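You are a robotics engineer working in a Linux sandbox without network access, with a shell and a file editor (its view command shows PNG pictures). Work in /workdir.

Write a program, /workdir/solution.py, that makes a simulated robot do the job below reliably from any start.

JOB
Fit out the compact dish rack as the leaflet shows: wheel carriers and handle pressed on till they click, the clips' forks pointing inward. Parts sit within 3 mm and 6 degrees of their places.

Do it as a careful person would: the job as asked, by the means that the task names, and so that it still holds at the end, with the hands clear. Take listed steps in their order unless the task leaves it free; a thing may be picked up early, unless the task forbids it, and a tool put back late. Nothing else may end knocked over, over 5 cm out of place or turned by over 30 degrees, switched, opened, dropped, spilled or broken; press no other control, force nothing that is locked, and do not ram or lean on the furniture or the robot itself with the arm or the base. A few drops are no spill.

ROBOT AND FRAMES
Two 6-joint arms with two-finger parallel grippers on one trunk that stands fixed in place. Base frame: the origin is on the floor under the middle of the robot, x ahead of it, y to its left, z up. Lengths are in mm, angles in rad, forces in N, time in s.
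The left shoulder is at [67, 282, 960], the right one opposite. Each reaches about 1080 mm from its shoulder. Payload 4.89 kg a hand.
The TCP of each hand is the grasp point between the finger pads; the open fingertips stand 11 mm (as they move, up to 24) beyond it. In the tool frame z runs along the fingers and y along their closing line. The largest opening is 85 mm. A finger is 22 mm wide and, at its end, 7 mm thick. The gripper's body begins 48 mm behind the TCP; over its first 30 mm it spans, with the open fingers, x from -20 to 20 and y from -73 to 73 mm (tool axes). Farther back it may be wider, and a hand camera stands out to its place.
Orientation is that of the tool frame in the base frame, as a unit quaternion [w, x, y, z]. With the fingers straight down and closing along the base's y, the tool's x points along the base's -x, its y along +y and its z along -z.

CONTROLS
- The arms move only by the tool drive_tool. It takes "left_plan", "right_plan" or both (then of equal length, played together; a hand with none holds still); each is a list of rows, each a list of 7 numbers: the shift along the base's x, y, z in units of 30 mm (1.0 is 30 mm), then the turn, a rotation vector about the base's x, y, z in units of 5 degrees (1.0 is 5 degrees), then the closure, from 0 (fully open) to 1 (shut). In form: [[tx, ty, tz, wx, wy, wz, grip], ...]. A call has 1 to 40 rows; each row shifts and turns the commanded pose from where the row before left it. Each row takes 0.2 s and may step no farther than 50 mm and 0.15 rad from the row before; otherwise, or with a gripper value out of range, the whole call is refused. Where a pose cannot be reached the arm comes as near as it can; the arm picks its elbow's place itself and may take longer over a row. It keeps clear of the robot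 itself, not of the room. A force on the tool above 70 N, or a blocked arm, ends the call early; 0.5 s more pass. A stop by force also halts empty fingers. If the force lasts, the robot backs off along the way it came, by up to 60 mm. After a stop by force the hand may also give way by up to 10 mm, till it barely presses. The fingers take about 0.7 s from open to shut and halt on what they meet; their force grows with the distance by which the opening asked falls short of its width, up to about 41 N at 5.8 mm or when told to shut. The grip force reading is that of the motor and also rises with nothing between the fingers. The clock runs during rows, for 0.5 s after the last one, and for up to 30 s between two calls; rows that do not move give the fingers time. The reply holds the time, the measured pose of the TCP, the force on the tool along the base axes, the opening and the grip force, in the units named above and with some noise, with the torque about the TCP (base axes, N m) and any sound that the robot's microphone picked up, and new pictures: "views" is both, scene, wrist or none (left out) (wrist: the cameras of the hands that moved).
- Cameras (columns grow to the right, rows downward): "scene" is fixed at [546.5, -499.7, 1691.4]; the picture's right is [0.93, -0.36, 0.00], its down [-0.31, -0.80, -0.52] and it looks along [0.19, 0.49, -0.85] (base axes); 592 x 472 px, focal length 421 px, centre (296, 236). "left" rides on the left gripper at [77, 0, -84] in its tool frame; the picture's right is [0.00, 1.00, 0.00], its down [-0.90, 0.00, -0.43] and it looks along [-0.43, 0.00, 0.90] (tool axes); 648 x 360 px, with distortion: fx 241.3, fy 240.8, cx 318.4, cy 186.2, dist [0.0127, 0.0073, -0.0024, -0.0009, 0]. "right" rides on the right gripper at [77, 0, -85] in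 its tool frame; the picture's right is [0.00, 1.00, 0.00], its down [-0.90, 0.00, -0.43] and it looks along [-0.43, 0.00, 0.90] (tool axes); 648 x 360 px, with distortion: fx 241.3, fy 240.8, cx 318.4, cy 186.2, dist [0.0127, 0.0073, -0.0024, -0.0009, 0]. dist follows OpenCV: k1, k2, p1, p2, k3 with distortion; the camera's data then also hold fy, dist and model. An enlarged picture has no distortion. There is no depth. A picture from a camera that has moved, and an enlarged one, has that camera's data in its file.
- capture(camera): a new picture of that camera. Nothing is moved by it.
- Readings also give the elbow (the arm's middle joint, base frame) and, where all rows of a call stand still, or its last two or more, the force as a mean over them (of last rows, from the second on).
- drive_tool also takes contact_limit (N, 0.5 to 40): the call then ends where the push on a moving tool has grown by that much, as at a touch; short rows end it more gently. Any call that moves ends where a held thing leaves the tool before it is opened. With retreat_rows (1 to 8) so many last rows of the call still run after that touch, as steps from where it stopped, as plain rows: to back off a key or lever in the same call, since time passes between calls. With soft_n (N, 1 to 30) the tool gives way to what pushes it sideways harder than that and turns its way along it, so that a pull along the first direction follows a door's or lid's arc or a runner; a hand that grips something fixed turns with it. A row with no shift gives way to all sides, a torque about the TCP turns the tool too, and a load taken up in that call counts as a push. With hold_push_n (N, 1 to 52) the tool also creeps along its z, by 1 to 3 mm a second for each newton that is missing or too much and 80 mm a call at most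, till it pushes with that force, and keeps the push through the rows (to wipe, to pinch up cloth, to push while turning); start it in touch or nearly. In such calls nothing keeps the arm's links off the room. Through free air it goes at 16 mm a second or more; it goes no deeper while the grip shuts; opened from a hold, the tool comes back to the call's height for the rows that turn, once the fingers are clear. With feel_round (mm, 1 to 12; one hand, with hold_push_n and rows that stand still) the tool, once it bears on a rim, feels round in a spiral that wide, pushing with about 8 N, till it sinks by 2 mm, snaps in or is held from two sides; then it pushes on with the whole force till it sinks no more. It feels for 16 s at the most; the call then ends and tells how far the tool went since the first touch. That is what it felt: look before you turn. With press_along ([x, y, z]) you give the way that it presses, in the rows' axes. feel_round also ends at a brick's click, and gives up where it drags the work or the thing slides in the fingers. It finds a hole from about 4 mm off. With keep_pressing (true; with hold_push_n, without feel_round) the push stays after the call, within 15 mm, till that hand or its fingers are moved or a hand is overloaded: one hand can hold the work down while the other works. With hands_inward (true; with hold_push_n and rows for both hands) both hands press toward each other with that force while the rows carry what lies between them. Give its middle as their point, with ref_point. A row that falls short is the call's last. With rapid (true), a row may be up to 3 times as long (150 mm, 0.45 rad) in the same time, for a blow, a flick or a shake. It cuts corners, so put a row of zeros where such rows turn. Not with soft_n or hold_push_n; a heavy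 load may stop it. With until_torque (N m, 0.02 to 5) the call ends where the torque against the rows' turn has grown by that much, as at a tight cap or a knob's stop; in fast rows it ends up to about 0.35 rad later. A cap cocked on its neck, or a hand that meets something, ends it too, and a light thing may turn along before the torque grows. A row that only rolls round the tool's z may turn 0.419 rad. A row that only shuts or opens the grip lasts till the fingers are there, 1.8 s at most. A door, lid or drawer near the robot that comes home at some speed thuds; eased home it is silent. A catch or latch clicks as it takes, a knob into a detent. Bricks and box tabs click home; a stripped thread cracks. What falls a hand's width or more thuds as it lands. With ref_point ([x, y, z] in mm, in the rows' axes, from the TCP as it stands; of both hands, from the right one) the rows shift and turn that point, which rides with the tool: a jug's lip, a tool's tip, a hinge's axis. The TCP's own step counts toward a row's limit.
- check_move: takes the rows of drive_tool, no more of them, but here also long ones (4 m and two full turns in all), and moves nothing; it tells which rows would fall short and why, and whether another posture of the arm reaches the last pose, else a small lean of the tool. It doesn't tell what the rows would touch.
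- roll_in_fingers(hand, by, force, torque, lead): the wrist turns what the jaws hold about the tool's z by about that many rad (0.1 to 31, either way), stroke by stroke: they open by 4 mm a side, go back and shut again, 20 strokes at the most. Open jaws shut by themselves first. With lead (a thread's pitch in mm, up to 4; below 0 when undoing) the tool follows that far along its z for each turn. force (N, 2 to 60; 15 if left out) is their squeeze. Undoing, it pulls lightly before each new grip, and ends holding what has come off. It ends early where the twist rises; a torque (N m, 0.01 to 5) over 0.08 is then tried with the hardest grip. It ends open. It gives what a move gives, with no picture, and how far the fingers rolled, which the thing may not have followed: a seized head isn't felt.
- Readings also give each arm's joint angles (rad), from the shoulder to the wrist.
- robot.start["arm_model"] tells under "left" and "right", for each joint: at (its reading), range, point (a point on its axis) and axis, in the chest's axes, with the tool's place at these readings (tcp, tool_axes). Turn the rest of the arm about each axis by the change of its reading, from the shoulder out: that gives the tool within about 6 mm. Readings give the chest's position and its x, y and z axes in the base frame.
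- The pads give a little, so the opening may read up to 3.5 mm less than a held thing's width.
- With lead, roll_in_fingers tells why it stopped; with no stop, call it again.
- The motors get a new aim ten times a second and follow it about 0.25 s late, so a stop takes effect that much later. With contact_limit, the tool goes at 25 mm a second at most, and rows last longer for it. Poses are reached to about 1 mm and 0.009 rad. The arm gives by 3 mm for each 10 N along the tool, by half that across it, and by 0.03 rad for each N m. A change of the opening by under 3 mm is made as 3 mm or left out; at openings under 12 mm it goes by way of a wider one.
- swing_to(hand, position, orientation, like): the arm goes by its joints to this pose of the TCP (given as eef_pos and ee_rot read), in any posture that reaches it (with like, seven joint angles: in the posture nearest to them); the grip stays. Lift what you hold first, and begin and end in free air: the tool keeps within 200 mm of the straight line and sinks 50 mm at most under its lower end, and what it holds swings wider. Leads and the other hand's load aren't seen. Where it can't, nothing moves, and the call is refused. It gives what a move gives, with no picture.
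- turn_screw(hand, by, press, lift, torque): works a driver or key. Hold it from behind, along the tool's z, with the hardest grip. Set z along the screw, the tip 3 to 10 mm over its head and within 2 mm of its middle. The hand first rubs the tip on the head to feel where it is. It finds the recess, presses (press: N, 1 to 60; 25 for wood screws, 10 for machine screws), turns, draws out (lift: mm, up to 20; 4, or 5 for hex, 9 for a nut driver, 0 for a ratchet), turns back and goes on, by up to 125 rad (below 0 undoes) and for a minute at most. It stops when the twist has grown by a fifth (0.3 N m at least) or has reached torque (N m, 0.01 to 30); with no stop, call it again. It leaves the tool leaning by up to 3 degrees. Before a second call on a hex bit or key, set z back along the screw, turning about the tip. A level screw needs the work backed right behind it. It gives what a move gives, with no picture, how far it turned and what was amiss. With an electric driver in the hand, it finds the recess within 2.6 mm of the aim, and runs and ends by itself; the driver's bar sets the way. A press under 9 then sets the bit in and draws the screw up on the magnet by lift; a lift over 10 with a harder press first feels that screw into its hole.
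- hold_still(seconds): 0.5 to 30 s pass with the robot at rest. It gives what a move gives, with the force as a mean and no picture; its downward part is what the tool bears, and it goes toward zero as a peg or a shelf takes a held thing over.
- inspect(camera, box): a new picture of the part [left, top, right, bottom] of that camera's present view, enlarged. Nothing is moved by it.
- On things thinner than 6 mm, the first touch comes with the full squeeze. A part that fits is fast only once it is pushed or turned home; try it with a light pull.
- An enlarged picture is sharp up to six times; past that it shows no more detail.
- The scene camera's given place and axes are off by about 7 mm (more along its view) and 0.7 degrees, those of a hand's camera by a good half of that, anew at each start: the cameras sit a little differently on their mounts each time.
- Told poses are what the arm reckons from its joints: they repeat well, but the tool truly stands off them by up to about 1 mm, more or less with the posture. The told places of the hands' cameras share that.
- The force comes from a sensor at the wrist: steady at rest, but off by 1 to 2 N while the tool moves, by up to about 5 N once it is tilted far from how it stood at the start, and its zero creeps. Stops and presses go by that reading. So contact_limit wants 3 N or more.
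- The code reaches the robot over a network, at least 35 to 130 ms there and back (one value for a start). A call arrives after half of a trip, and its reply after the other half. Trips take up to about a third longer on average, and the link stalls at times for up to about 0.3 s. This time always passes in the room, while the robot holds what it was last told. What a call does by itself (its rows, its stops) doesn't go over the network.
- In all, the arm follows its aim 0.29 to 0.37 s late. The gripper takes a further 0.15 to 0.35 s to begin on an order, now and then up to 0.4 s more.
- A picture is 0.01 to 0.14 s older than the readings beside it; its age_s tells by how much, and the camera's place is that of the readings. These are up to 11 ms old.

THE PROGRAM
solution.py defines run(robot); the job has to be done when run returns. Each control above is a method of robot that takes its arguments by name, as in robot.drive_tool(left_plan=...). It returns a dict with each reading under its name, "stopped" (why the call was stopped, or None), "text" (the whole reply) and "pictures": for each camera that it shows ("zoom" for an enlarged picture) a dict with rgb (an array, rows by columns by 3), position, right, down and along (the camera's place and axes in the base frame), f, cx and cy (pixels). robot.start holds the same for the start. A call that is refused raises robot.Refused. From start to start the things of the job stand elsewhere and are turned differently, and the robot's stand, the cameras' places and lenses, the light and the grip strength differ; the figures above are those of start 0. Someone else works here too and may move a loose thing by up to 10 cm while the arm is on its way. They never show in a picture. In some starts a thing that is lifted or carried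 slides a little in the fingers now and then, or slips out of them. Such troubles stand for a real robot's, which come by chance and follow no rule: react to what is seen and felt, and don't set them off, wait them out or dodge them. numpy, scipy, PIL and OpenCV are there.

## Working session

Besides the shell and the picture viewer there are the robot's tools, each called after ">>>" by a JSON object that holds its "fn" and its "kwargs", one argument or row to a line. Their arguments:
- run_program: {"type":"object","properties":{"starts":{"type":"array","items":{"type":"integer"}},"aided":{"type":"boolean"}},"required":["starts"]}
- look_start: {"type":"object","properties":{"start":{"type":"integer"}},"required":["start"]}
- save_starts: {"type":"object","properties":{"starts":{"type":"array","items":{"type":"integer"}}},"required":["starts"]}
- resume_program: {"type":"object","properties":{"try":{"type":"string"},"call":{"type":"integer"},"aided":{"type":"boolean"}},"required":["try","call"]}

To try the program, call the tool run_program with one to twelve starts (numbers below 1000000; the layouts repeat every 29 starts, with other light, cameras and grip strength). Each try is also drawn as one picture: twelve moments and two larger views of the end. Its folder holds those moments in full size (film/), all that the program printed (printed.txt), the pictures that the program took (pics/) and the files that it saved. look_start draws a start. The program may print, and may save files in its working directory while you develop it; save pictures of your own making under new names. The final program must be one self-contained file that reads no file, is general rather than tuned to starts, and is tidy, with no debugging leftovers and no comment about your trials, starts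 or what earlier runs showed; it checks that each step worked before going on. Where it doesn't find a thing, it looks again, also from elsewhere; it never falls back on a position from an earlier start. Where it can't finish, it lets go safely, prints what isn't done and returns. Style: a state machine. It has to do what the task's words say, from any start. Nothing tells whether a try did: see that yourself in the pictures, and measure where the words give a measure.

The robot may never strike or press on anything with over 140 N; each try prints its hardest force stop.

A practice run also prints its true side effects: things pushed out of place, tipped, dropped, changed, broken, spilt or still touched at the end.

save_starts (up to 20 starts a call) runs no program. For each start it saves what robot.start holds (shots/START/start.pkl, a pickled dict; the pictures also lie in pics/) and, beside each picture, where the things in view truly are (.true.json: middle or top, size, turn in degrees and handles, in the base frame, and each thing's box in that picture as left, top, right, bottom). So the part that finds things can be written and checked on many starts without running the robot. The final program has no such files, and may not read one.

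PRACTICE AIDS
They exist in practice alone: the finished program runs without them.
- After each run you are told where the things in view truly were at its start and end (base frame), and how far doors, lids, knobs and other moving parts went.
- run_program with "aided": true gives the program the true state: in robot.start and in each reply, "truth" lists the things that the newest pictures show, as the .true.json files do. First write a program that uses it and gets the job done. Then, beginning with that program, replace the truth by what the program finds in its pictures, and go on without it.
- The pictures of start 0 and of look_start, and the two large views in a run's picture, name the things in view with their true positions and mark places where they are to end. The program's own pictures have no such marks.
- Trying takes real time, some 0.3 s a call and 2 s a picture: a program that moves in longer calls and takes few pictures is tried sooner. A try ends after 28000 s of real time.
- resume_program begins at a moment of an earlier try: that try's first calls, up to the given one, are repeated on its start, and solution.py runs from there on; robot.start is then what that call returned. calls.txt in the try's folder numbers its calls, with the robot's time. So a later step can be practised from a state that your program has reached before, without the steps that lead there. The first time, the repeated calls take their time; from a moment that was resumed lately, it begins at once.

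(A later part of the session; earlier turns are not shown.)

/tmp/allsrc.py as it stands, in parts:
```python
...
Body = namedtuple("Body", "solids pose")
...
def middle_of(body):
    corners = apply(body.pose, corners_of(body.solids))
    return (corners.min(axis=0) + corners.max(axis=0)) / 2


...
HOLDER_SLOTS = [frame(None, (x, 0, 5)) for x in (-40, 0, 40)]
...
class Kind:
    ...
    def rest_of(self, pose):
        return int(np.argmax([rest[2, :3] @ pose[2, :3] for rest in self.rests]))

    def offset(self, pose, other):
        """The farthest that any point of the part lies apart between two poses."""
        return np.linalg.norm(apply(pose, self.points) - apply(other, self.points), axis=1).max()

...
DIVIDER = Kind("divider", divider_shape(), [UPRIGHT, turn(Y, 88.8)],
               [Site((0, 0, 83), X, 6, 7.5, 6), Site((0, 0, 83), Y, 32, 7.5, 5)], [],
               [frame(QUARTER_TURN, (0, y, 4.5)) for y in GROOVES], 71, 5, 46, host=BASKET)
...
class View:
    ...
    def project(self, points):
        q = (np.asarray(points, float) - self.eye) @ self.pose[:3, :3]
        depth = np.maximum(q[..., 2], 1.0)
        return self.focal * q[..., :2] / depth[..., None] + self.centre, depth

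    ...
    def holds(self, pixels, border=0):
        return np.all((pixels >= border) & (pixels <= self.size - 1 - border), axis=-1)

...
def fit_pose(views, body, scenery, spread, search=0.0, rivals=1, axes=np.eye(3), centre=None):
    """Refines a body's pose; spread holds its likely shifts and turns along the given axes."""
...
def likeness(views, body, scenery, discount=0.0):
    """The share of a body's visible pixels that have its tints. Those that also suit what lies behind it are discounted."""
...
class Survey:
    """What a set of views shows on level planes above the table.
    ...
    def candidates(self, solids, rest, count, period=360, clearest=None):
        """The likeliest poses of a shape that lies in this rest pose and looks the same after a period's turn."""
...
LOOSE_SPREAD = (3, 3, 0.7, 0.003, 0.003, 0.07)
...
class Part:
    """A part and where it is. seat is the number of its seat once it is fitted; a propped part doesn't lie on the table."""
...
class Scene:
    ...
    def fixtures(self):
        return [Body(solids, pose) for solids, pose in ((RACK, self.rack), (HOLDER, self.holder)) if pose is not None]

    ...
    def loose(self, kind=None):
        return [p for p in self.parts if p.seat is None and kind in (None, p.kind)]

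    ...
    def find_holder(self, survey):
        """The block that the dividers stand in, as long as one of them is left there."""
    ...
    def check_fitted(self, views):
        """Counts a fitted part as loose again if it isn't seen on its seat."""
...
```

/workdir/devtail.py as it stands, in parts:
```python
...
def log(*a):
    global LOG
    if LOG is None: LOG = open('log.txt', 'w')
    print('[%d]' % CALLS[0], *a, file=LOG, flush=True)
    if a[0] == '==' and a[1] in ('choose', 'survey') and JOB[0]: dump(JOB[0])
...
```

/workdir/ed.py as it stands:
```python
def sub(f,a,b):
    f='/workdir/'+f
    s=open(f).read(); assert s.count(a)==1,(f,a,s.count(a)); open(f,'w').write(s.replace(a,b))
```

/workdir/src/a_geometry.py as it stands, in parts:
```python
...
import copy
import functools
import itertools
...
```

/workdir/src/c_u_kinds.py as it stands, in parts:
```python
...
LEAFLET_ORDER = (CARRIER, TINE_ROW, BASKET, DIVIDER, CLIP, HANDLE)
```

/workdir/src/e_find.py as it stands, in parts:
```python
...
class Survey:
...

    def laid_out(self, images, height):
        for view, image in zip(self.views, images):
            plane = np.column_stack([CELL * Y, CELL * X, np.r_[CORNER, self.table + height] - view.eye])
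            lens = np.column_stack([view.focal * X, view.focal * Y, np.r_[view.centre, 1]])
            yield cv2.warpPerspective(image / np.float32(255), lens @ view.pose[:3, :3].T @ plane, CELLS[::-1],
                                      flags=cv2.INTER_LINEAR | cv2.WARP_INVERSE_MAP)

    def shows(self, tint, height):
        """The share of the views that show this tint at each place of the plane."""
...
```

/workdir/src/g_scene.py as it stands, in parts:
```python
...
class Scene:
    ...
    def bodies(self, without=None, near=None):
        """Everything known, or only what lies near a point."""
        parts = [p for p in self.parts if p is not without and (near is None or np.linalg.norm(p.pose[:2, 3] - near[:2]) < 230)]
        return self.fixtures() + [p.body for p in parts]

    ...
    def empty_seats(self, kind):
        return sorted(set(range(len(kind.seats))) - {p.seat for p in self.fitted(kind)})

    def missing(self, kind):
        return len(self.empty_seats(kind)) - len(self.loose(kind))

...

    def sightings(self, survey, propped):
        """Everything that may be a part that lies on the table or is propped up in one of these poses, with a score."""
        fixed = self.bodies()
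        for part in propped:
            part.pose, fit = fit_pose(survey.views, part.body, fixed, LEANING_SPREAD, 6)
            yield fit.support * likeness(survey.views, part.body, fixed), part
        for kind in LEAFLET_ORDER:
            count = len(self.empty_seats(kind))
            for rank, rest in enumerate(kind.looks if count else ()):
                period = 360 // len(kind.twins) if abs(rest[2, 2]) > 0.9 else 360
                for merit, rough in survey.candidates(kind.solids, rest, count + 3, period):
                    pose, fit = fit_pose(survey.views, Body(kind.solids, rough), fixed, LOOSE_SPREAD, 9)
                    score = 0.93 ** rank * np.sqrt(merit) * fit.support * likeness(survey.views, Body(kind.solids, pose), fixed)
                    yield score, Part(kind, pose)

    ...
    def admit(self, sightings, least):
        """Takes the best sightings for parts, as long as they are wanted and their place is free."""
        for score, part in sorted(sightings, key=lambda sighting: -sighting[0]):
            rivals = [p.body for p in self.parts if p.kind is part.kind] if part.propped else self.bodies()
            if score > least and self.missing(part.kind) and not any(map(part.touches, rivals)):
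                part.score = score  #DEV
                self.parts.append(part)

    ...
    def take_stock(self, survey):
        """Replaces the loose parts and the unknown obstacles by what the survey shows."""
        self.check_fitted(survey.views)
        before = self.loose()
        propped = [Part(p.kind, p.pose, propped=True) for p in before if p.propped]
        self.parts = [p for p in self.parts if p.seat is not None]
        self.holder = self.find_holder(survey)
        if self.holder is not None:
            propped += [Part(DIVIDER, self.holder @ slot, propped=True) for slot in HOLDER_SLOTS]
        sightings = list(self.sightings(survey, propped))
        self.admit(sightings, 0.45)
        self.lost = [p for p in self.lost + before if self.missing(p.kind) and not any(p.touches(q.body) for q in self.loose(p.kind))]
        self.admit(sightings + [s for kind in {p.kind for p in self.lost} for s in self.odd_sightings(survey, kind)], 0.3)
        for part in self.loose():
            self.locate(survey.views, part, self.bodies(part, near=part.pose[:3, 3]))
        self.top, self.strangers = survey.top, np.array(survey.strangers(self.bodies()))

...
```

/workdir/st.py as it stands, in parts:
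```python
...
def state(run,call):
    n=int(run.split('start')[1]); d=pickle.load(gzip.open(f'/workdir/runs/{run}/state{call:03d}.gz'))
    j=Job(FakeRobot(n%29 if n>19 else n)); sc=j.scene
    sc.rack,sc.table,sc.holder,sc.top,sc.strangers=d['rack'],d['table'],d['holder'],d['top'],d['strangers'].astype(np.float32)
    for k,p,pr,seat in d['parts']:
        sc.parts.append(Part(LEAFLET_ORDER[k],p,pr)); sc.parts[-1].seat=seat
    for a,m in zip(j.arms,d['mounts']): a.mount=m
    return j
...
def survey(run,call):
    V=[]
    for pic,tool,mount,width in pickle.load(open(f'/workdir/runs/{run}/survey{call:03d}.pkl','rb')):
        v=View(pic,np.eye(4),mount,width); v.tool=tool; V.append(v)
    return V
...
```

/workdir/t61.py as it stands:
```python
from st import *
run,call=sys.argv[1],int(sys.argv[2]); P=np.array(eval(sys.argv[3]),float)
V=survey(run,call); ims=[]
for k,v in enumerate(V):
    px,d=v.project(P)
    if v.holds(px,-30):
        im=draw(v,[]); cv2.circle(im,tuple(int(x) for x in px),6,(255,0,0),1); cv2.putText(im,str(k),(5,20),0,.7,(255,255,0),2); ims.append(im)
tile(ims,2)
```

```bash
cd /workdir && export OMP_NUM_THREADS=1 && cat > t62.py <<'E'
from st import *
run=sys.argv[1]
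for call in map(int,sys.argv[2:]):
    j=state(run,call); V=survey(run,call); sc=j.scene; S=Survey(V,sc.table)
    kind=TINE if 'TINE' in globals() else LEAFLET_ORDER[1]
    fixed=sc.fixtures()
    for rank,rest in enumerate(kind.looks):
        period=360//len(kind.twins) if abs(rest[2,2])>.9 else 360
        for merit,rough in S.candidates(kind.solids,rest,12,period):
            if np.linalg.norm(rough[:2,3]-(1102,482))<120:
                pose,fit=fit_pose(V,Body(kind.solids,rough),fixed,LOOSE_SPREAD,9)
                b=Body(kind.solids,pose)
                print(call,rank,pose[:2,3],'merit %.2f sup %.2f n %d like %.2f'%(merit,fit.support,fit.count,likeness(V,b,fixed)),[ (k,round(likeness([v],b,fixed),2),round(fit_pose([v],b,fixed,np.array(LOOSE_SPREAD)/30)[1].support,2)) for k,v in enumerate(V) if v.holds(v.project(middle_of(b))[0],-60)])
    print(call,'done')
E
python3 t62.py 025_start27 24 293 315 337 378; python3 t61.py 025_start27 24 "(1102,482,745)"; cat src/c_u_kinds.py
```

```text
24 1 [1094.86  467.81] merit 0.47 sup 0.22 n 482 like 0.52 [(0, 0.88, 1.0), (1, 0.31, 0.14), (2, 0.71, 0.37), (3, 0.0, 0.0), (7, 0.44, 0.04), (8, 0.0, 0.0)]
24 done
293 0 [1013.44  470.19] merit 0.48 sup 0.11 n 514 like 0.26 [(0, 0.07, 0.19), (1, 0.06, 0.07), (2, 0.21, 0.1), (3, 0.59, 0.21), (8, 0.38, 0.06)]
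293 1 [1087.55  460.85] merit 0.46 sup 0.18 n 476 like 0.50 [(0, 0.84, 1.0), (1, 0.28, 0.1), (2, 0.62, 0.33), (3, 0.0, 0.0), (7, 0.48, 0.0), (8, 0.8, 0.0)]
293 done
315 0 [1083.47  479.89] merit 0.48 sup 0.10 n 499 like 0.26 [(0, 0.0, 0.02), (1, 0.15, 0.05), (2, 0.39, 0.16), (3, 0.46, 0.15), (7, 0.2, 0.05)]
315 0 [1037.06  437.37] merit 0.48 sup 0.12 n 597 like 0.16 [(0, 0.11, 0.15), (1, 0.16, 0.07), (2, 0.15, 0.13), (3, 0.25, 0.2), (4, 0.0, 0.0), (7, 0.13, 0.06)]
315 0 [1057.47  452.39] merit 0.43 sup 0.09 n 571 like 0.17 [(0, 0.0, 0.09), (1, 0.02, 0.05), (2, 0.28, 0.11), (3, 0.34, 0.13), (4, 0.0, 0.0), (7, 0.24, 0.09)]
315 1 [1088.57  473.77] merit 0.49 sup 0.11 n 571 like 0.39 [(0, 0.0, 0.33), (1, 0.13, 0.07), (2, 0.52, 0.12), (3, 0.61, 0.19), (7, 0.3, 0.07)]
315 1 [1150.95  510.87] merit 0.49 sup 0.13 n 565 like 0.38 [(0, 0.0, 0.29), (1, 0.14, 0.09), (2, 0.53, 0.13), (3, 0.66, 0.18), (7, 0.12, 0.0)]
315 1 [1107.83  492.57] merit 0.44 sup 0.11 n 515 like 0.36 [(0, 0.0, 0.0), (1, 0.03, 0.06), (2, 0.49, 0.19), (3, 0.58, 0.13), (7, 0.0, 0.0)]
315 done
337 0 [1101.99  481.73] merit 0.67 sup 0.74 n 317 like 0.75 [(0, 0.83, 1.0), (1, 0.94, 0.91), (2, 0.92, 0.96), (4, 0.17, 0.03)]
337 0 [1048.95  483.7 ] merit 0.43 sup 0.10 n 322 like 0.09 [(0, 0.0, 0.02), (1, 0.18, 0.16), (2, 0.03, 0.08), (4, 0.0, 0.06)]
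337 0 [1023.2   461.94] merit 0.41 sup 0.13 n 341 like 0.14 [(0, 0.47, 0.17), (1, 0.08, 0.15), (2, 0.01, 0.11), (3, 0.0, 0.0), (4, 0.0, 0.0)]
337 1 [1089.21  496.13] merit 0.51 sup 0.07 n 406 like 0.23 [(0, 0.0, 0.0), (1, 0.26, 0.05), (2, 0.0, 0.19), (4, 0.4, 0.01)]
337 1 [1146.04  461.6 ] merit 0.48 sup 0.09 n 375 like 0.30 [(0, 0.0, 0.0), (1, 0.28, 0.09), (2, 0.0, 0.21), (4, 0.43, 0.04)]
337 1 [1097.13  472.58] merit 0.44 sup 0.30 n 378 like 0.48 [(0, 0.89, 0.91), (1, 0.46, 0.3), (2, 0.68, 0.38), (4, 0.13, 0.05)]
337 done
378 1 [1086.74  460.56] merit 0.45 sup 0.19 n 483 like 0.50 [(0, 0.85, 1.0), (1, 0.27, 0.13), (2, 0.63, 0.29), (3, 0.0, 0.0), (7, 0.48, 0.0), (8, 0.91, 0.0)]
378 done


# ---------------------------------------------------------------- kinds of parts and ways to grasp them

HALF_TURN, QUARTER_TURN = frame(turn(Z, 180)), turn(Z, 90)
UPRIGHT, ON_SIDE, UPSIDE_DOWN = np.eye(3), turn(Y, 90), turn(Y, 180)
STEEPEST_GRASP = 62.0

# Two opposite faces: their middle, the axis and width between them, how far the fingertips
# may go past the middle, and how much wider the fingers open on each side. A toll makes a
# site a second choice; side is where the camera should be to see the part well.
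Site = namedtuple("Site", "middle axis width depth play toll side", defaults=(0, (0, 0, 0)))
# The tool's pose in the part's frame. fits tells for each rest pose whether the grasp suits it.
Grasp = namedtuple("Grasp", "tool width opening cost fits")


class Kind:
    """A kind of part.

    seats: its places, in the frame of the rack or of the host that it goes into.
    engage: how far it slides onto its seat; touch: the force that tells that it is held up on the way.
    lean: how far the hand may lean while it puts the part on.
    """

    def __init__(self, name, solids, rests, sites, spare_sites, seats, engage, touch, lean, host=None, clicks=False, symmetric=True):
        self.name, self.solids, self.sites, self.seats, self.host = name, solids, sites, seats, host
        self.spare_sites, self.engage, self.touch, self.lean, self.clicks = spare_sites, engage, touch, lean, clicks
        self.corners = corners_of(solids)
        self.twins = [np.eye(4), HALF_TURN] if symmetric else [np.eye(4)]
        self.looks = [frame(R, -(self.corners @ R.T)[:, 2].min() * Z) for R in rests]
        self.rests = self.looks + [r @ twin for twin in self.twins[1:] for r in self.looks if abs(r[2, 2]) < 0.9]
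        self.points = self.shell(0, 160)

    def shell(self, distance, count):
        """So many points that lie this far outside the part."""
        low, high = self.corners.min(axis=0) - distance, self.corners.max(axis=0) + distance
        axes = [np.linspace(a, b, int((b - a) / 2.5) + 2) for a, b in zip(low, high)]
        grid = np.stack(np.meshgrid(*axes), axis=-1).reshape(-1, 3)
        return spread_out(grid[np.abs(depth_inside(self.solids, grid) + distance) < 1.3], count)

    def rest_of(self, pose):
        return int(np.argmax([rest[2, :3] @ pose[2, :3] for rest in self.rests]))

    def offset(self, pose, other):
        """The farthest that any point of the part lies apart between two poses."""
        return np.linalg.norm(apply(pose, self.points) - apply(other, self.points), axis=1).max()

    def steady_rests(self):
        """The rest poses, by number, that have a wide enough foot."""
        placed = [apply(rest, self.corners) for rest in self.rests]
        return [(index, self.rests[index]) for index, p in enumerate(placed) if np.ptp(p[p[:, 2] < 0.8, :2], axis=0).min() > 10]

    def settled(self, pose, height):
        """The nearest pose in which the part rests level at this height."""
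        rest = self.rests[self.rest_of(pose)]
        R = pose[:3, :3] @ rest[:3, :3].T
        yaw = np.degrees(np.arctan2(R[1, 0] - R[0, 1], R[0, 0] + R[1, 1]))
        return frame(turn(Z, yaw), np.r_[pose[:2, 3], height]) @ rest

    def pad_areas(self, tools, width):
        """The areas on which the two pads bear at this width, for each tool pose."""
        pad = np.mgrid[-10:11:2.0, width / 2 - 0.9:width / 2:1, -36:0:2.0].reshape(3, -1).T + (fingertip(width) + 1) * Z
        return 4 * np.column_stack([(depth_inside(self.solids, apply_each(tools, pad * (1, s, 1))) > 0).sum(axis=1) for s in BOTH])

    def opposite_faces(self):
        """Each pair of flat outer faces: the axis and width between them, and points midway all over them."""
        body, faces = Body(self.solids, np.eye(4)), []
        for axis in (X, Y, Z):
            spans = [[0.0] if k else np.arange(c.min() + 0.5, c.max(), 2.0) for k, c in zip(axis, self.corners.T)]
            grid = np.stack(np.meshgrid(*spans), axis=-1).reshape(-1, 3)
            low, high = (s * (300 - first_hit(body, grid + 300 * s * axis, -s * axis)[0].clip(0, 999)) for s in BOTH)
            widths = (high - low).round()
            for width, count in zip(*np.unique(widths, return_counts=True)):
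                if 2 < width < 77 and count > 25:
                    faces.append((axis, width, spread_out((grid + np.outer(low + high, axis) / 2)[widths == width], 45)))
        return faces

    def grasps(self):
        return self.grasps_on(self.sites, 15, range(len(self.rests)), 2.0)

    @functools.lru_cache(maxsize=None)
    def spare_grasps(self, rest):
        """Many more grasps for one rest pose, to get a part out of a tight place."""
        return self.grasps_on(self.sites + self.spare_sites, 5, [rest], 1.0)

    def grasps_on(self, sites, step, rests, clearance):
        """For every site and direction, the firmest grasp for each set of these rest poses that it suits."""
        best = {}
        for (number, site), angle in itertools.product(enumerate(sites), range(0, 360, step)):
            along = turn(site.axis, angle) @ np.cross(site.axis, Y if site.axis[0] else X)
            R = np.column_stack([np.cross(site.axis, along), site.axis, along])
            possible = tuple(bool(index in rests and abs(rest[2, :3] @ site.axis) < 0.05
                                  and -rest[2, :3] @ along > np.cos(np.radians(STEEPEST_GRASP)))
                             for index, rest in enumerate(self.rests))
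            for sunk, aside in itertools.product(np.arange(site.depth, -3, -1.5), (0, -2, 2, -5, 5)) if any(possible) else ():
                tool = frame(R, site.middle + (sunk - fingertip(site.width)) * along + aside * R[:, 0])
                grasp = self.grasp_at(site, tool, possible, clearance)
                if grasp:
                    key = number, angle, grasp.fits
                    best[key] = min(best.get(key, grasp), grasp, key=lambda g: g.cost)
                    if grasp.fits == possible:
                        break
        return [grasp._replace(tool=tool, cost=grasp.cost + sites[number].toll + 4 * (tool[:3, 0] @ sites[number].side < 0))
                for (number, _, _), grasp in best.items() for tool in (grasp.tool, grasp.tool @ HALF_TURN)]

    def grasp_at(self, site, tool, possible, clearance):
        """The grasp with this tool pose, if it is firm and can come down onto the part in some rest pose."""
        opening = site.width + 2 * site.play
        hand = apply(tool, hand_points(site.width, opening))
        possible = [ok and apply(rest, hand)[:, 2].min() > clearance for ok, rest in zip(possible, self.rests)]
        area = any(possible) and self.pad_areas(tool[None], site.width).min()
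        near = hand[np.all(np.abs(hand - site.middle) < 105, axis=1)]
        fits = tuple(bool(ok and area >= 20 and np.isinf(
            first_hit(Body(self.solids, np.eye(4)), near - 1.2 * rest[2, :3], rest[2, :3])[0]).all())
            for ok, rest in zip(possible, self.rests))
        return Grasp(tool, site.width, opening, 150 / area, fits) if any(fits) else None


CARRIER = Kind("wheel carrier", carrier_shape(), [UPRIGHT, ON_SIDE, UPSIDE_DOWN],
               [Site((0, 0, 39), Y, 36, 7.5, 5), Site((0, 0, 34), X, 19.8, 6, 5), Site((0, 0, 31), Z, 30, 7.5, 5)],
               [Site((0, 34.7 * s, 16), turn(X, a) @ Z, 32, 7.5, 4) for s in BOTH for a in range(-45, 46, 15)]
               + [Site((0, 32 * s, 19), X, 19.6, 7.5, 4) for s in BOTH],
               [frame(QUARTER_TURN, (64 * s, 180 * t, 15.7)) for t in BOTH for s in BOTH], 16, 14, 16, clicks=True)
TINE_ROW = Kind("tine row", tine_shape(), [UPRIGHT, turn(Y, 96.8)],
                [Site((0, 0, 50), X, 12, 10.5, 5), Site((0, 0, 58), Y, 32, 4, 2.4, toll=3)],
                [Site((0, 0, 34), Z, 60, 4.5, 5)] + [Site((0, 85 * s, 7), X, 24, 6, 5) for s in BOTH],
                [frame(QUARTER_TURN, (0, y, 27.8)) for y in PEG_ROWS], 12, 5, 31)
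BASKET = Kind("basket", basket_shape(), [UPRIGHT, ON_SIDE, UPSIDE_DOWN, turn(X, 90)],
              [Site((27.5 * s, 23 * t, 62), X, 3, 12, 6, side=t * Y) for s in BOTH for t in BOTH]
              + [Site((0, 93.5 * t, 62), Y, 3, 12, 5, toll=4) for t in BOTH]
              + [Site((0, 78 * t, z), X, 58, 4.5, 5, toll=6) for t in BOTH for z in (17, 58)]
              + [Site((12 * s, 78 * t, 37.5), Z, 75, 4.5, 4.5, toll=6) for s in BOTH for t in BOTH],
              [Site((27.5 * s, 70 * t, 62), X, 3, 12, 5) for s in BOTH for t in BOTH],
              [frame(QUARTER_TURN, (0, -109.4, 27.8))], 12.2, 6, 31)
DIVIDER = Kind("divider", divider_shape(), [UPRIGHT, turn(Y, 88.8)],
               [Site((0, 0, 83), X, 6, 7.5, 6), Site((0, 0, 83), Y, 32, 7.5, 5)], [],
               [frame(QUARTER_TURN, (0, y, 4.5)) for y in GROOVES], 71, 5, 46, host=BASKET)
CLIP = Kind("clip", clip_shape(), [UPRIGHT, ON_SIDE, turn(Y, -90), UPSIDE_DOWN, turn(X, 90)],
            [Site((0, 0, 10), X, 20, 7.5, 5), Site((0, 0, 11), Y, 20, 4.5, 5)],
            [Site((0, y, 3), X, 20, 3, 5) for y in (22, 36)] + [Site((0, 0, 9), Z, 18, 7.5, 5)],
            [frame(QUARTER_TURN, (118, y, 103.7)) for y in POSTS], 16, 8, 31, symmetric=False)
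HANDLE = Kind("handle", handle_shape(), [UPRIGHT, ON_SIDE, UPSIDE_DOWN, turn(X, 90)],
              [Site((0, 0, 15), X, 18, 9, 5), Site((0, 0, 14), Z, 28, 7.5, 5)],
              [Site((0, 38 * s, 14), axis, width, 7.5, 4) for s in BOTH for axis, width in ((X, 18), (Z, 28))],
              [frame(None, (-118, 0, 101.7))], 16, 12, 31, clicks=True)
LEAFLET_ORDER = (CARRIER, TINE_ROW, BASKET, DIVIDER, CLIP, HANDLE)
```

View /tmp/s.png

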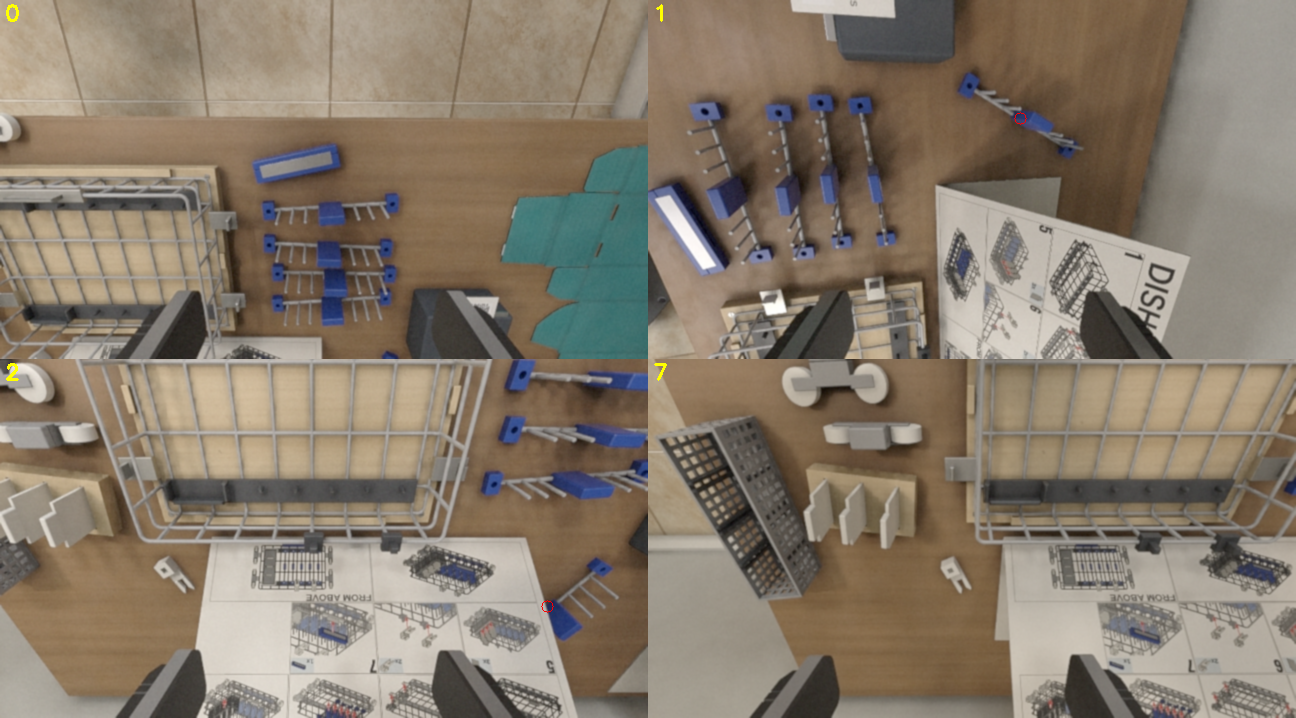

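```bash
cd /workdir && export OMP_NUM_THREADS=1 && python3 - <<'E'
from ed import sub
sub('src/e_find.py','''    def laid_out(self, images, height):''','''    def single_views(self):
        """A survey of the same table for each view by itself."""
        for view in self.views:
            single = copy.copy(self)
            single.views, single.masks, single.layers = [view], [view.masks], {}
            yield single

    def laid_out(self, images, height):''')
sub('src/g_scene.py','''    def sightings(self, survey, propped):
        """Everything that may be a part that lies on the table or is propped up in one of these poses, with a score."""
        fixed = self.bodies()
''','''    def sightings(self, survey, propped=()):
        """Everything that may be a missing part that lies on the table or is propped up in one of these poses, with a score."""
        fixed = self.bodies()
''')
sub('src/g_scene.py','''            count = len(self.empty_seats(kind))
            for rank, rest in enumerate(kind.looks if count else ()):
''','''            count = len(self.empty_seats(kind))
            for rank, rest in enumerate(kind.looks if self.missing(kind) else ()):
''')
sub('src/g_scene.py','''        self.admit(sightings, 0.45)
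''','''        self.admit(sightings, 0.45)
        self.admit([s for single in survey.single_views() for s in self.sightings(single)], 0.65)
''')
sub('src/g_scene.py','''        """Replaces the loose parts and the unknown obstacles by what the survey shows."""
''','''        """Replaces the loose parts and the unknown obstacles by what the survey shows.

        A missing part may be hidden from most views, or it may have fallen onto something.
        """
''')
E
head -20 src/a_geometry.py; sed -i 's/^import functools$/import copy\nimport functools/' src/a_geometry.py; head -12 src/a_geometry.py
(python3 t28.py 025_start27:24 025_start27:293 > /tmp/a.txt 2>&1 &) ; python3 t28.py 025_start27:315 025_start27:378; sleep 20; cat /tmp/a.txt
```

```text
"""Fits out the compact dish rack in the leaflet's order.

Each hand camera is calibrated on the rack and on its own fingers. Parts are found by
their colours, then measured by fitting models of their outlines to the pictures. A part
that one grasp can't take to its place is set down on the table and taken anew.
Lengths are in mm, forces in N; poses are 4 x 4 matrices.
"""
import copy
import functools
import itertools
from collections import namedtuple

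import cv2
import numpy as np
from scipy import ndimage
from scipy.spatial import ConvexHull
from scipy.spatial.transform import Rotation

# ---------------------------------------------------------------- geometry

"""Fits out the compact dish rack in the leaflet's order.

Each hand camera is calibrated on the rack and on its own fingers. Parts are found by
their colours, then measured by fitting models of their outlines to the pictures. A part
that one grasp can't take to its place is set down on the table and taken anew.
Lengths are in mm, forces in N; poses are 4 x 4 matrices.
"""
import copy
import copy
import functools
import itertools
from collections import namedtuple
025_start27:315 36s 258 MB {} divi.r0^(934,-151)0.89 divi.r0^(924,-230)0.79 divi.r0^(930,-191)0.78 hand.r1(702,366)0.75 tine.r0(905,417)0.75 bask.r0(938,-314)0.67 clip.r0(732,-339)0.59 clip.r0(1026,-91)0.53 tine.r0(1101,482)0.74
025_start27:378 37s 262 MB {} divi.r0^(935,-152)0.83 divi.r0^(930,-192)0.78 divi.r0^(925,-231)0.76 hand.r1(702,366)0.70 bask.r0(939,-314)0.68 clip.r0(732,-339)0.55 clip.r0(1026,-91)0.52 tine.r0(1102,482)0.73
025_start27:24 42s 275 MB {} divi.r0^(934,-152)0.84 divi.r0^(929,-192)0.78 divi.r0^(924,-231)0.77 whee.r0(855,-169)0.72 whee.r1(829,-199)0.72 hand.r4(702,366)0.72 whee.r1(719,-169)0.69 tine.r0(853,416)0.68 tine.r0(903,414)0.68 bask.r0(938,-314)0.65 tine.r0(747,408)0.65 whee.r1(624,-30)0.64 tine.r0(807,406)0.63 clip.r0(731,-339)0.58 clip.r0(1026,-91)0.58 tine.r0(1102,481)0.72
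025_start27:293 38s 275 MB {} divi.r0^(935,-152)0.83 divi.r0^(930,-192)0.78 tine.r0(905,417)0.77 divi.r0^(924,-230)0.73 hand.r4(703,366)0.72 bask.r0(938,-314)0.67 clip.r0(732,-339)0.54 clip.r0(1026,-91)0.53 tine.r0(1102,482)0.75
```

```bash
cd /workdir && python3 - <<'E'
s=open('src/a_geometry.py').read().replace('import copy\nimport copy\n','import copy\n'); open('src/a_geometry.py','w').write(s)
import glob,re,os
out=[]
for f in sorted(glob.glob('runs/0[12]*/log.txt')):
    run=f.split('/')[1]; calls=set()
    for l in open(f):
        m=re.match(r'\[(\d+)\] +odd',l)
        if m: calls.add(int(m.group(1)))
        m=re.match(r"\[(\d+)\] stock \{'",l)
        if m: calls.add(int(m.group(1)))
    for c in sorted(calls):
        if os.path.exists(f'runs/{run}/survey{c:03d}.pkl'): out.append(f'{run}:{c}')
print(len(out)); print(' '.join(out))
E
```

```text
86
014_start10:546 014_start10:568 014_start5:471 014_start5:529 016_start2:384 016_start2:492 016_start2:524 016_start2:635 016_start2:657 016_start2:679 016_start2:701 017_start13:249 017_start13:303 017_start13:325 017_start13:347 017_start13:369 017_start16:410 017_start16:432 017_start16:454 017_start16:476 017_start18:438 017_start18:460 017_start18:482 017_start18:504 017_start19:418 017_start19:444 017_start19:487 017_start19:509 017_start19:531 017_start19:553 019_start18:344 019_start18:378 019_start18:422 019_start18:466 019_start7:580 019_start7:602 019_start7:624 021_start1:338 021_start11:299 021_start12:605 021_start12:627 021_start12:649 021_start12:690 021_start12:712 021_start12:734 021_start14:291 021_start14:417 021_start4:464 021_start4:486 021_start4:508 021_start4:530 021_start8:271 021_start8:293 021_start8:315 022_start13:296 022_start14:285 022_start14:388 022_start14:410 022_start14:432 022_start16:66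 022_start16:360 022_start16:541 022_start3:124 022_start3:301 022_start3:343 022_start3:539 022_start4:418 022_start4:458 022_start4:496 022_start8:191 022_start8:305 022_start8:343 023_start31:83 023_start31:153 023_start31:184 023_start31:321 023_start31:436 023_start31:556 023_start31:656 024_start31:216 025_start27:24 025_start27:293 025_start27:315 025_start27:378 025_start27:582 025_start40:513
```

```bash
cd /workdir && export OMP_NUM_THREADS=1 && cat > t63.py <<'E'
from st import *
for a in sys.argv[1:]:
    run,call=a.split(':'); call=int(call)
    S=sorted(int(f[-6:-3]) for f in glob.glob(f'runs/{run}/state*.gz')); prev=max([s for s in S if s<call] or [call])
    j=state(run,prev); V=survey(run,call); sc=j.scene; su=Survey(V,sc.table)
    after=state(run,call).scene
    sc.check_fitted(V); before=sc.loose()
    propped=[Part(p.kind,p.pose,True) for p in before if p.propped]
    sc.parts=[p for p in sc.parts if p.seat is not None]; sc.holder=sc.find_holder(su)
    if sc.holder is not None: propped+=[Part(DIVIDER,sc.holder@s,True) for s in HOLDER_SLOTS]
    sc.admit(list(sc.sightings(su,propped)),.45)
    miss={k.name:sc.missing(k) for k in LEAFLET_ORDER if sc.missing(k)}
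    n=len(sc.parts)
    ss=sorted([s for one in su.single_views() for s in sc.sightings(one)],key=lambda s:-s[0])
    free=[s for s in ss if not any(map(s[1].touches,sc.bodies()))]
    sc.admit(ss,.65)
    d=lambda p:'%s.r%d%s(%d,%d)'%(p.kind.name[:4],p.kind.rest_of(p.pose),'^'*p.propped,*p.pose[:2,3])
    old=[d(p) for p in after.loose() if p.kind.name in miss and not any(p.kind is q.kind and p.kind.offset(p.pose,q.pose)<3 for q in sc.parts[:n])]
    print(a,miss,'free:',' '.join('%s%.2f'%(d(p),s) for s,p in free[:2]),'ADMIT' if len(sc.parts)>n else '', '| was',old,flush=True)
E
(python3 t63.py 019_start18:344 019_start18:422 019_start7:580 021_start1:338 021_start11:299 021_start12:605 021_start12:690 021_start14:291 021_start14:417 021_start4:464 021_start8:271 022_start13:296 022_start14:285 022_start14:388 > /tmp/a.txt 2>&1 &) ; python3 t63.py 022_start16:66 022_start16:360 022_start16:541 022_start3:124 022_start3:301 022_start3:539 022_start4:418 022_start8:191 022_start8:305 023_start31:83 023_start31:153 024_start31:216 025_start27:582 025_start40:513; sleep 5; cat /tmp/a.txt
```

```text
022_start16:66 {'wheel carrier': 1} free: whee.r0(1069,-220)0.11 whee.r2(801,551)0.11  | was ['whee.r3^(848,-2)']
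022_start16:360 {'tine row': 1} free: tine.r0(848,338)0.04 tine.r0(997,378)0.03  | was ['tine.r0^(774,87)']
022_start16:541 {'divider': 1} free: divi.r1(1079,64)0.30 divi.r1(1089,-162)0.21  | was ['divi.r2^(783,-168)']
022_start3:124 {'wheel carrier': 1} free: whee.r0(941,-63)0.14 whee.r0(1276,-307)0.09  | was ['whee.r3^(808,64)']
022_start3:301 {'tine row': 1} free: tine.r0(963,378)0.05 tine.r0(1034,332)0.01  | was ['tine.r2^(772,229)']
022_start3:539 {'divider': 1} free: divi.r0(1027,29)0.18 divi.r1(1125,-138)0.16  | was ['divi.r0^(727,41)']
022_start4:418 {'clip': 1} free: clip.r2(988,169)0.28 clip.r4(987,177)0.21  | was ['clip.r4^(792,64)']
022_start8:191 {'tine row': 1} free: tine.r0(821,264)0.04 tine.r1(1035,265)0.02  | was ['tine.r0^(783,5)']
022_start8:305 {'basket': 1} free: bask.r3(804,468)0.20 bask.r3(804,399)0.19  | was ['bask.r1^(929,-457)']
023_start31:83 {'wheel carrier': 1} free: whee.r2(592,-255)0.59 whee.r2(592,-254)0.54  | was ['whee.r2(592,-254)']
023_start31:153 {'wheel carrier': 1} free: whee.r2(592,-255)0.58 whee.r2(592,-255)0.51  | was ['whee.r2(592,-255)']
024_start31:216 {'tine row': 1} free:   | was ['tine.r0^(774,166)']
025_start27:582 {'clip': 1} free: clip.r0(1002,-194)0.46 clip.r0(1004,-195)0.44  | was ['clip.r0(1002,-195)']
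025_start40:513 {'handle': 1} free: hand.r3(1012,33)0.09 hand.r3(1024,58)0.08  | was ['hand.r0^(655,3)']
019_start18:344 {'tine row': 1} free: tine.r0(907,294)0.01  | was ['tine.r0^(775,27)']
019_start18:422 {'tine row': 1} free: tine.r0(673,351)0.02 tine.r0(627,452)0.01  | was []
019_start7:580 {'handle': 1} free: hand.r3(1003,117)0.09 hand.r3(999,89)0.09  | was []
021_start1:338 {'divider': 1} free: divi.r1(1123,-123)0.24 divi.r1(1004,-50)0.23  | was ['divi.r0^(920,-236)']
021_start11:299 {'clip': 1} free: clip.r0(612,-192)0.57 clip.r0(612,-193)0.54  | was ['clip.r0(611,-192)']
021_start12:605 {'clip': 2} free: clip.r0(633,-384)0.78 clip.r3(633,-385)0.60 ADMIT | was ['clip.r0^(633,-384)']
021_start12:690 {'clip': 1} free: clip.r2(673,-159)0.35 clip.r0(1061,-180)0.20  | was []
021_start14:291 {'divider': 1} free: divi.r0(935,-170)0.29 divi.r0(585,120)0.22  | was ['divi.r2^(881,-145)']
021_start14:417 {'clip': 1} free: clip.r0(948,-93)0.73 clip.r0(948,-93)0.56 ADMIT | was ['clip.r0(948,-93)']
021_start4:464 {'clip': 1} free: clip.r2(988,175)0.28 clip.r4(987,175)0.23  | was []
021_start8:271 {'basket': 1} free: bask.r3(805,468)0.21 bask.r3(804,398)0.19  | was ['bask.r1^(924,-451)']
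022_start13:296 {'tine row': 1} free: tine.r0(987,422)0.02 tine.r0(922,278)0.02  | was ['tine.r2^(829,114)']
022_start14:285 {'divider': 1} free: divi.r0(585,108)0.22 divi.r0(607,-172)0.20  | was ['divi.r2^(885,-142)']
022_start14:388 {'divider': 1} free: divi.r0(936,-170)0.30 divi.r1(980,-84)0.26  | was ['divi.r2^(658,55)']
```

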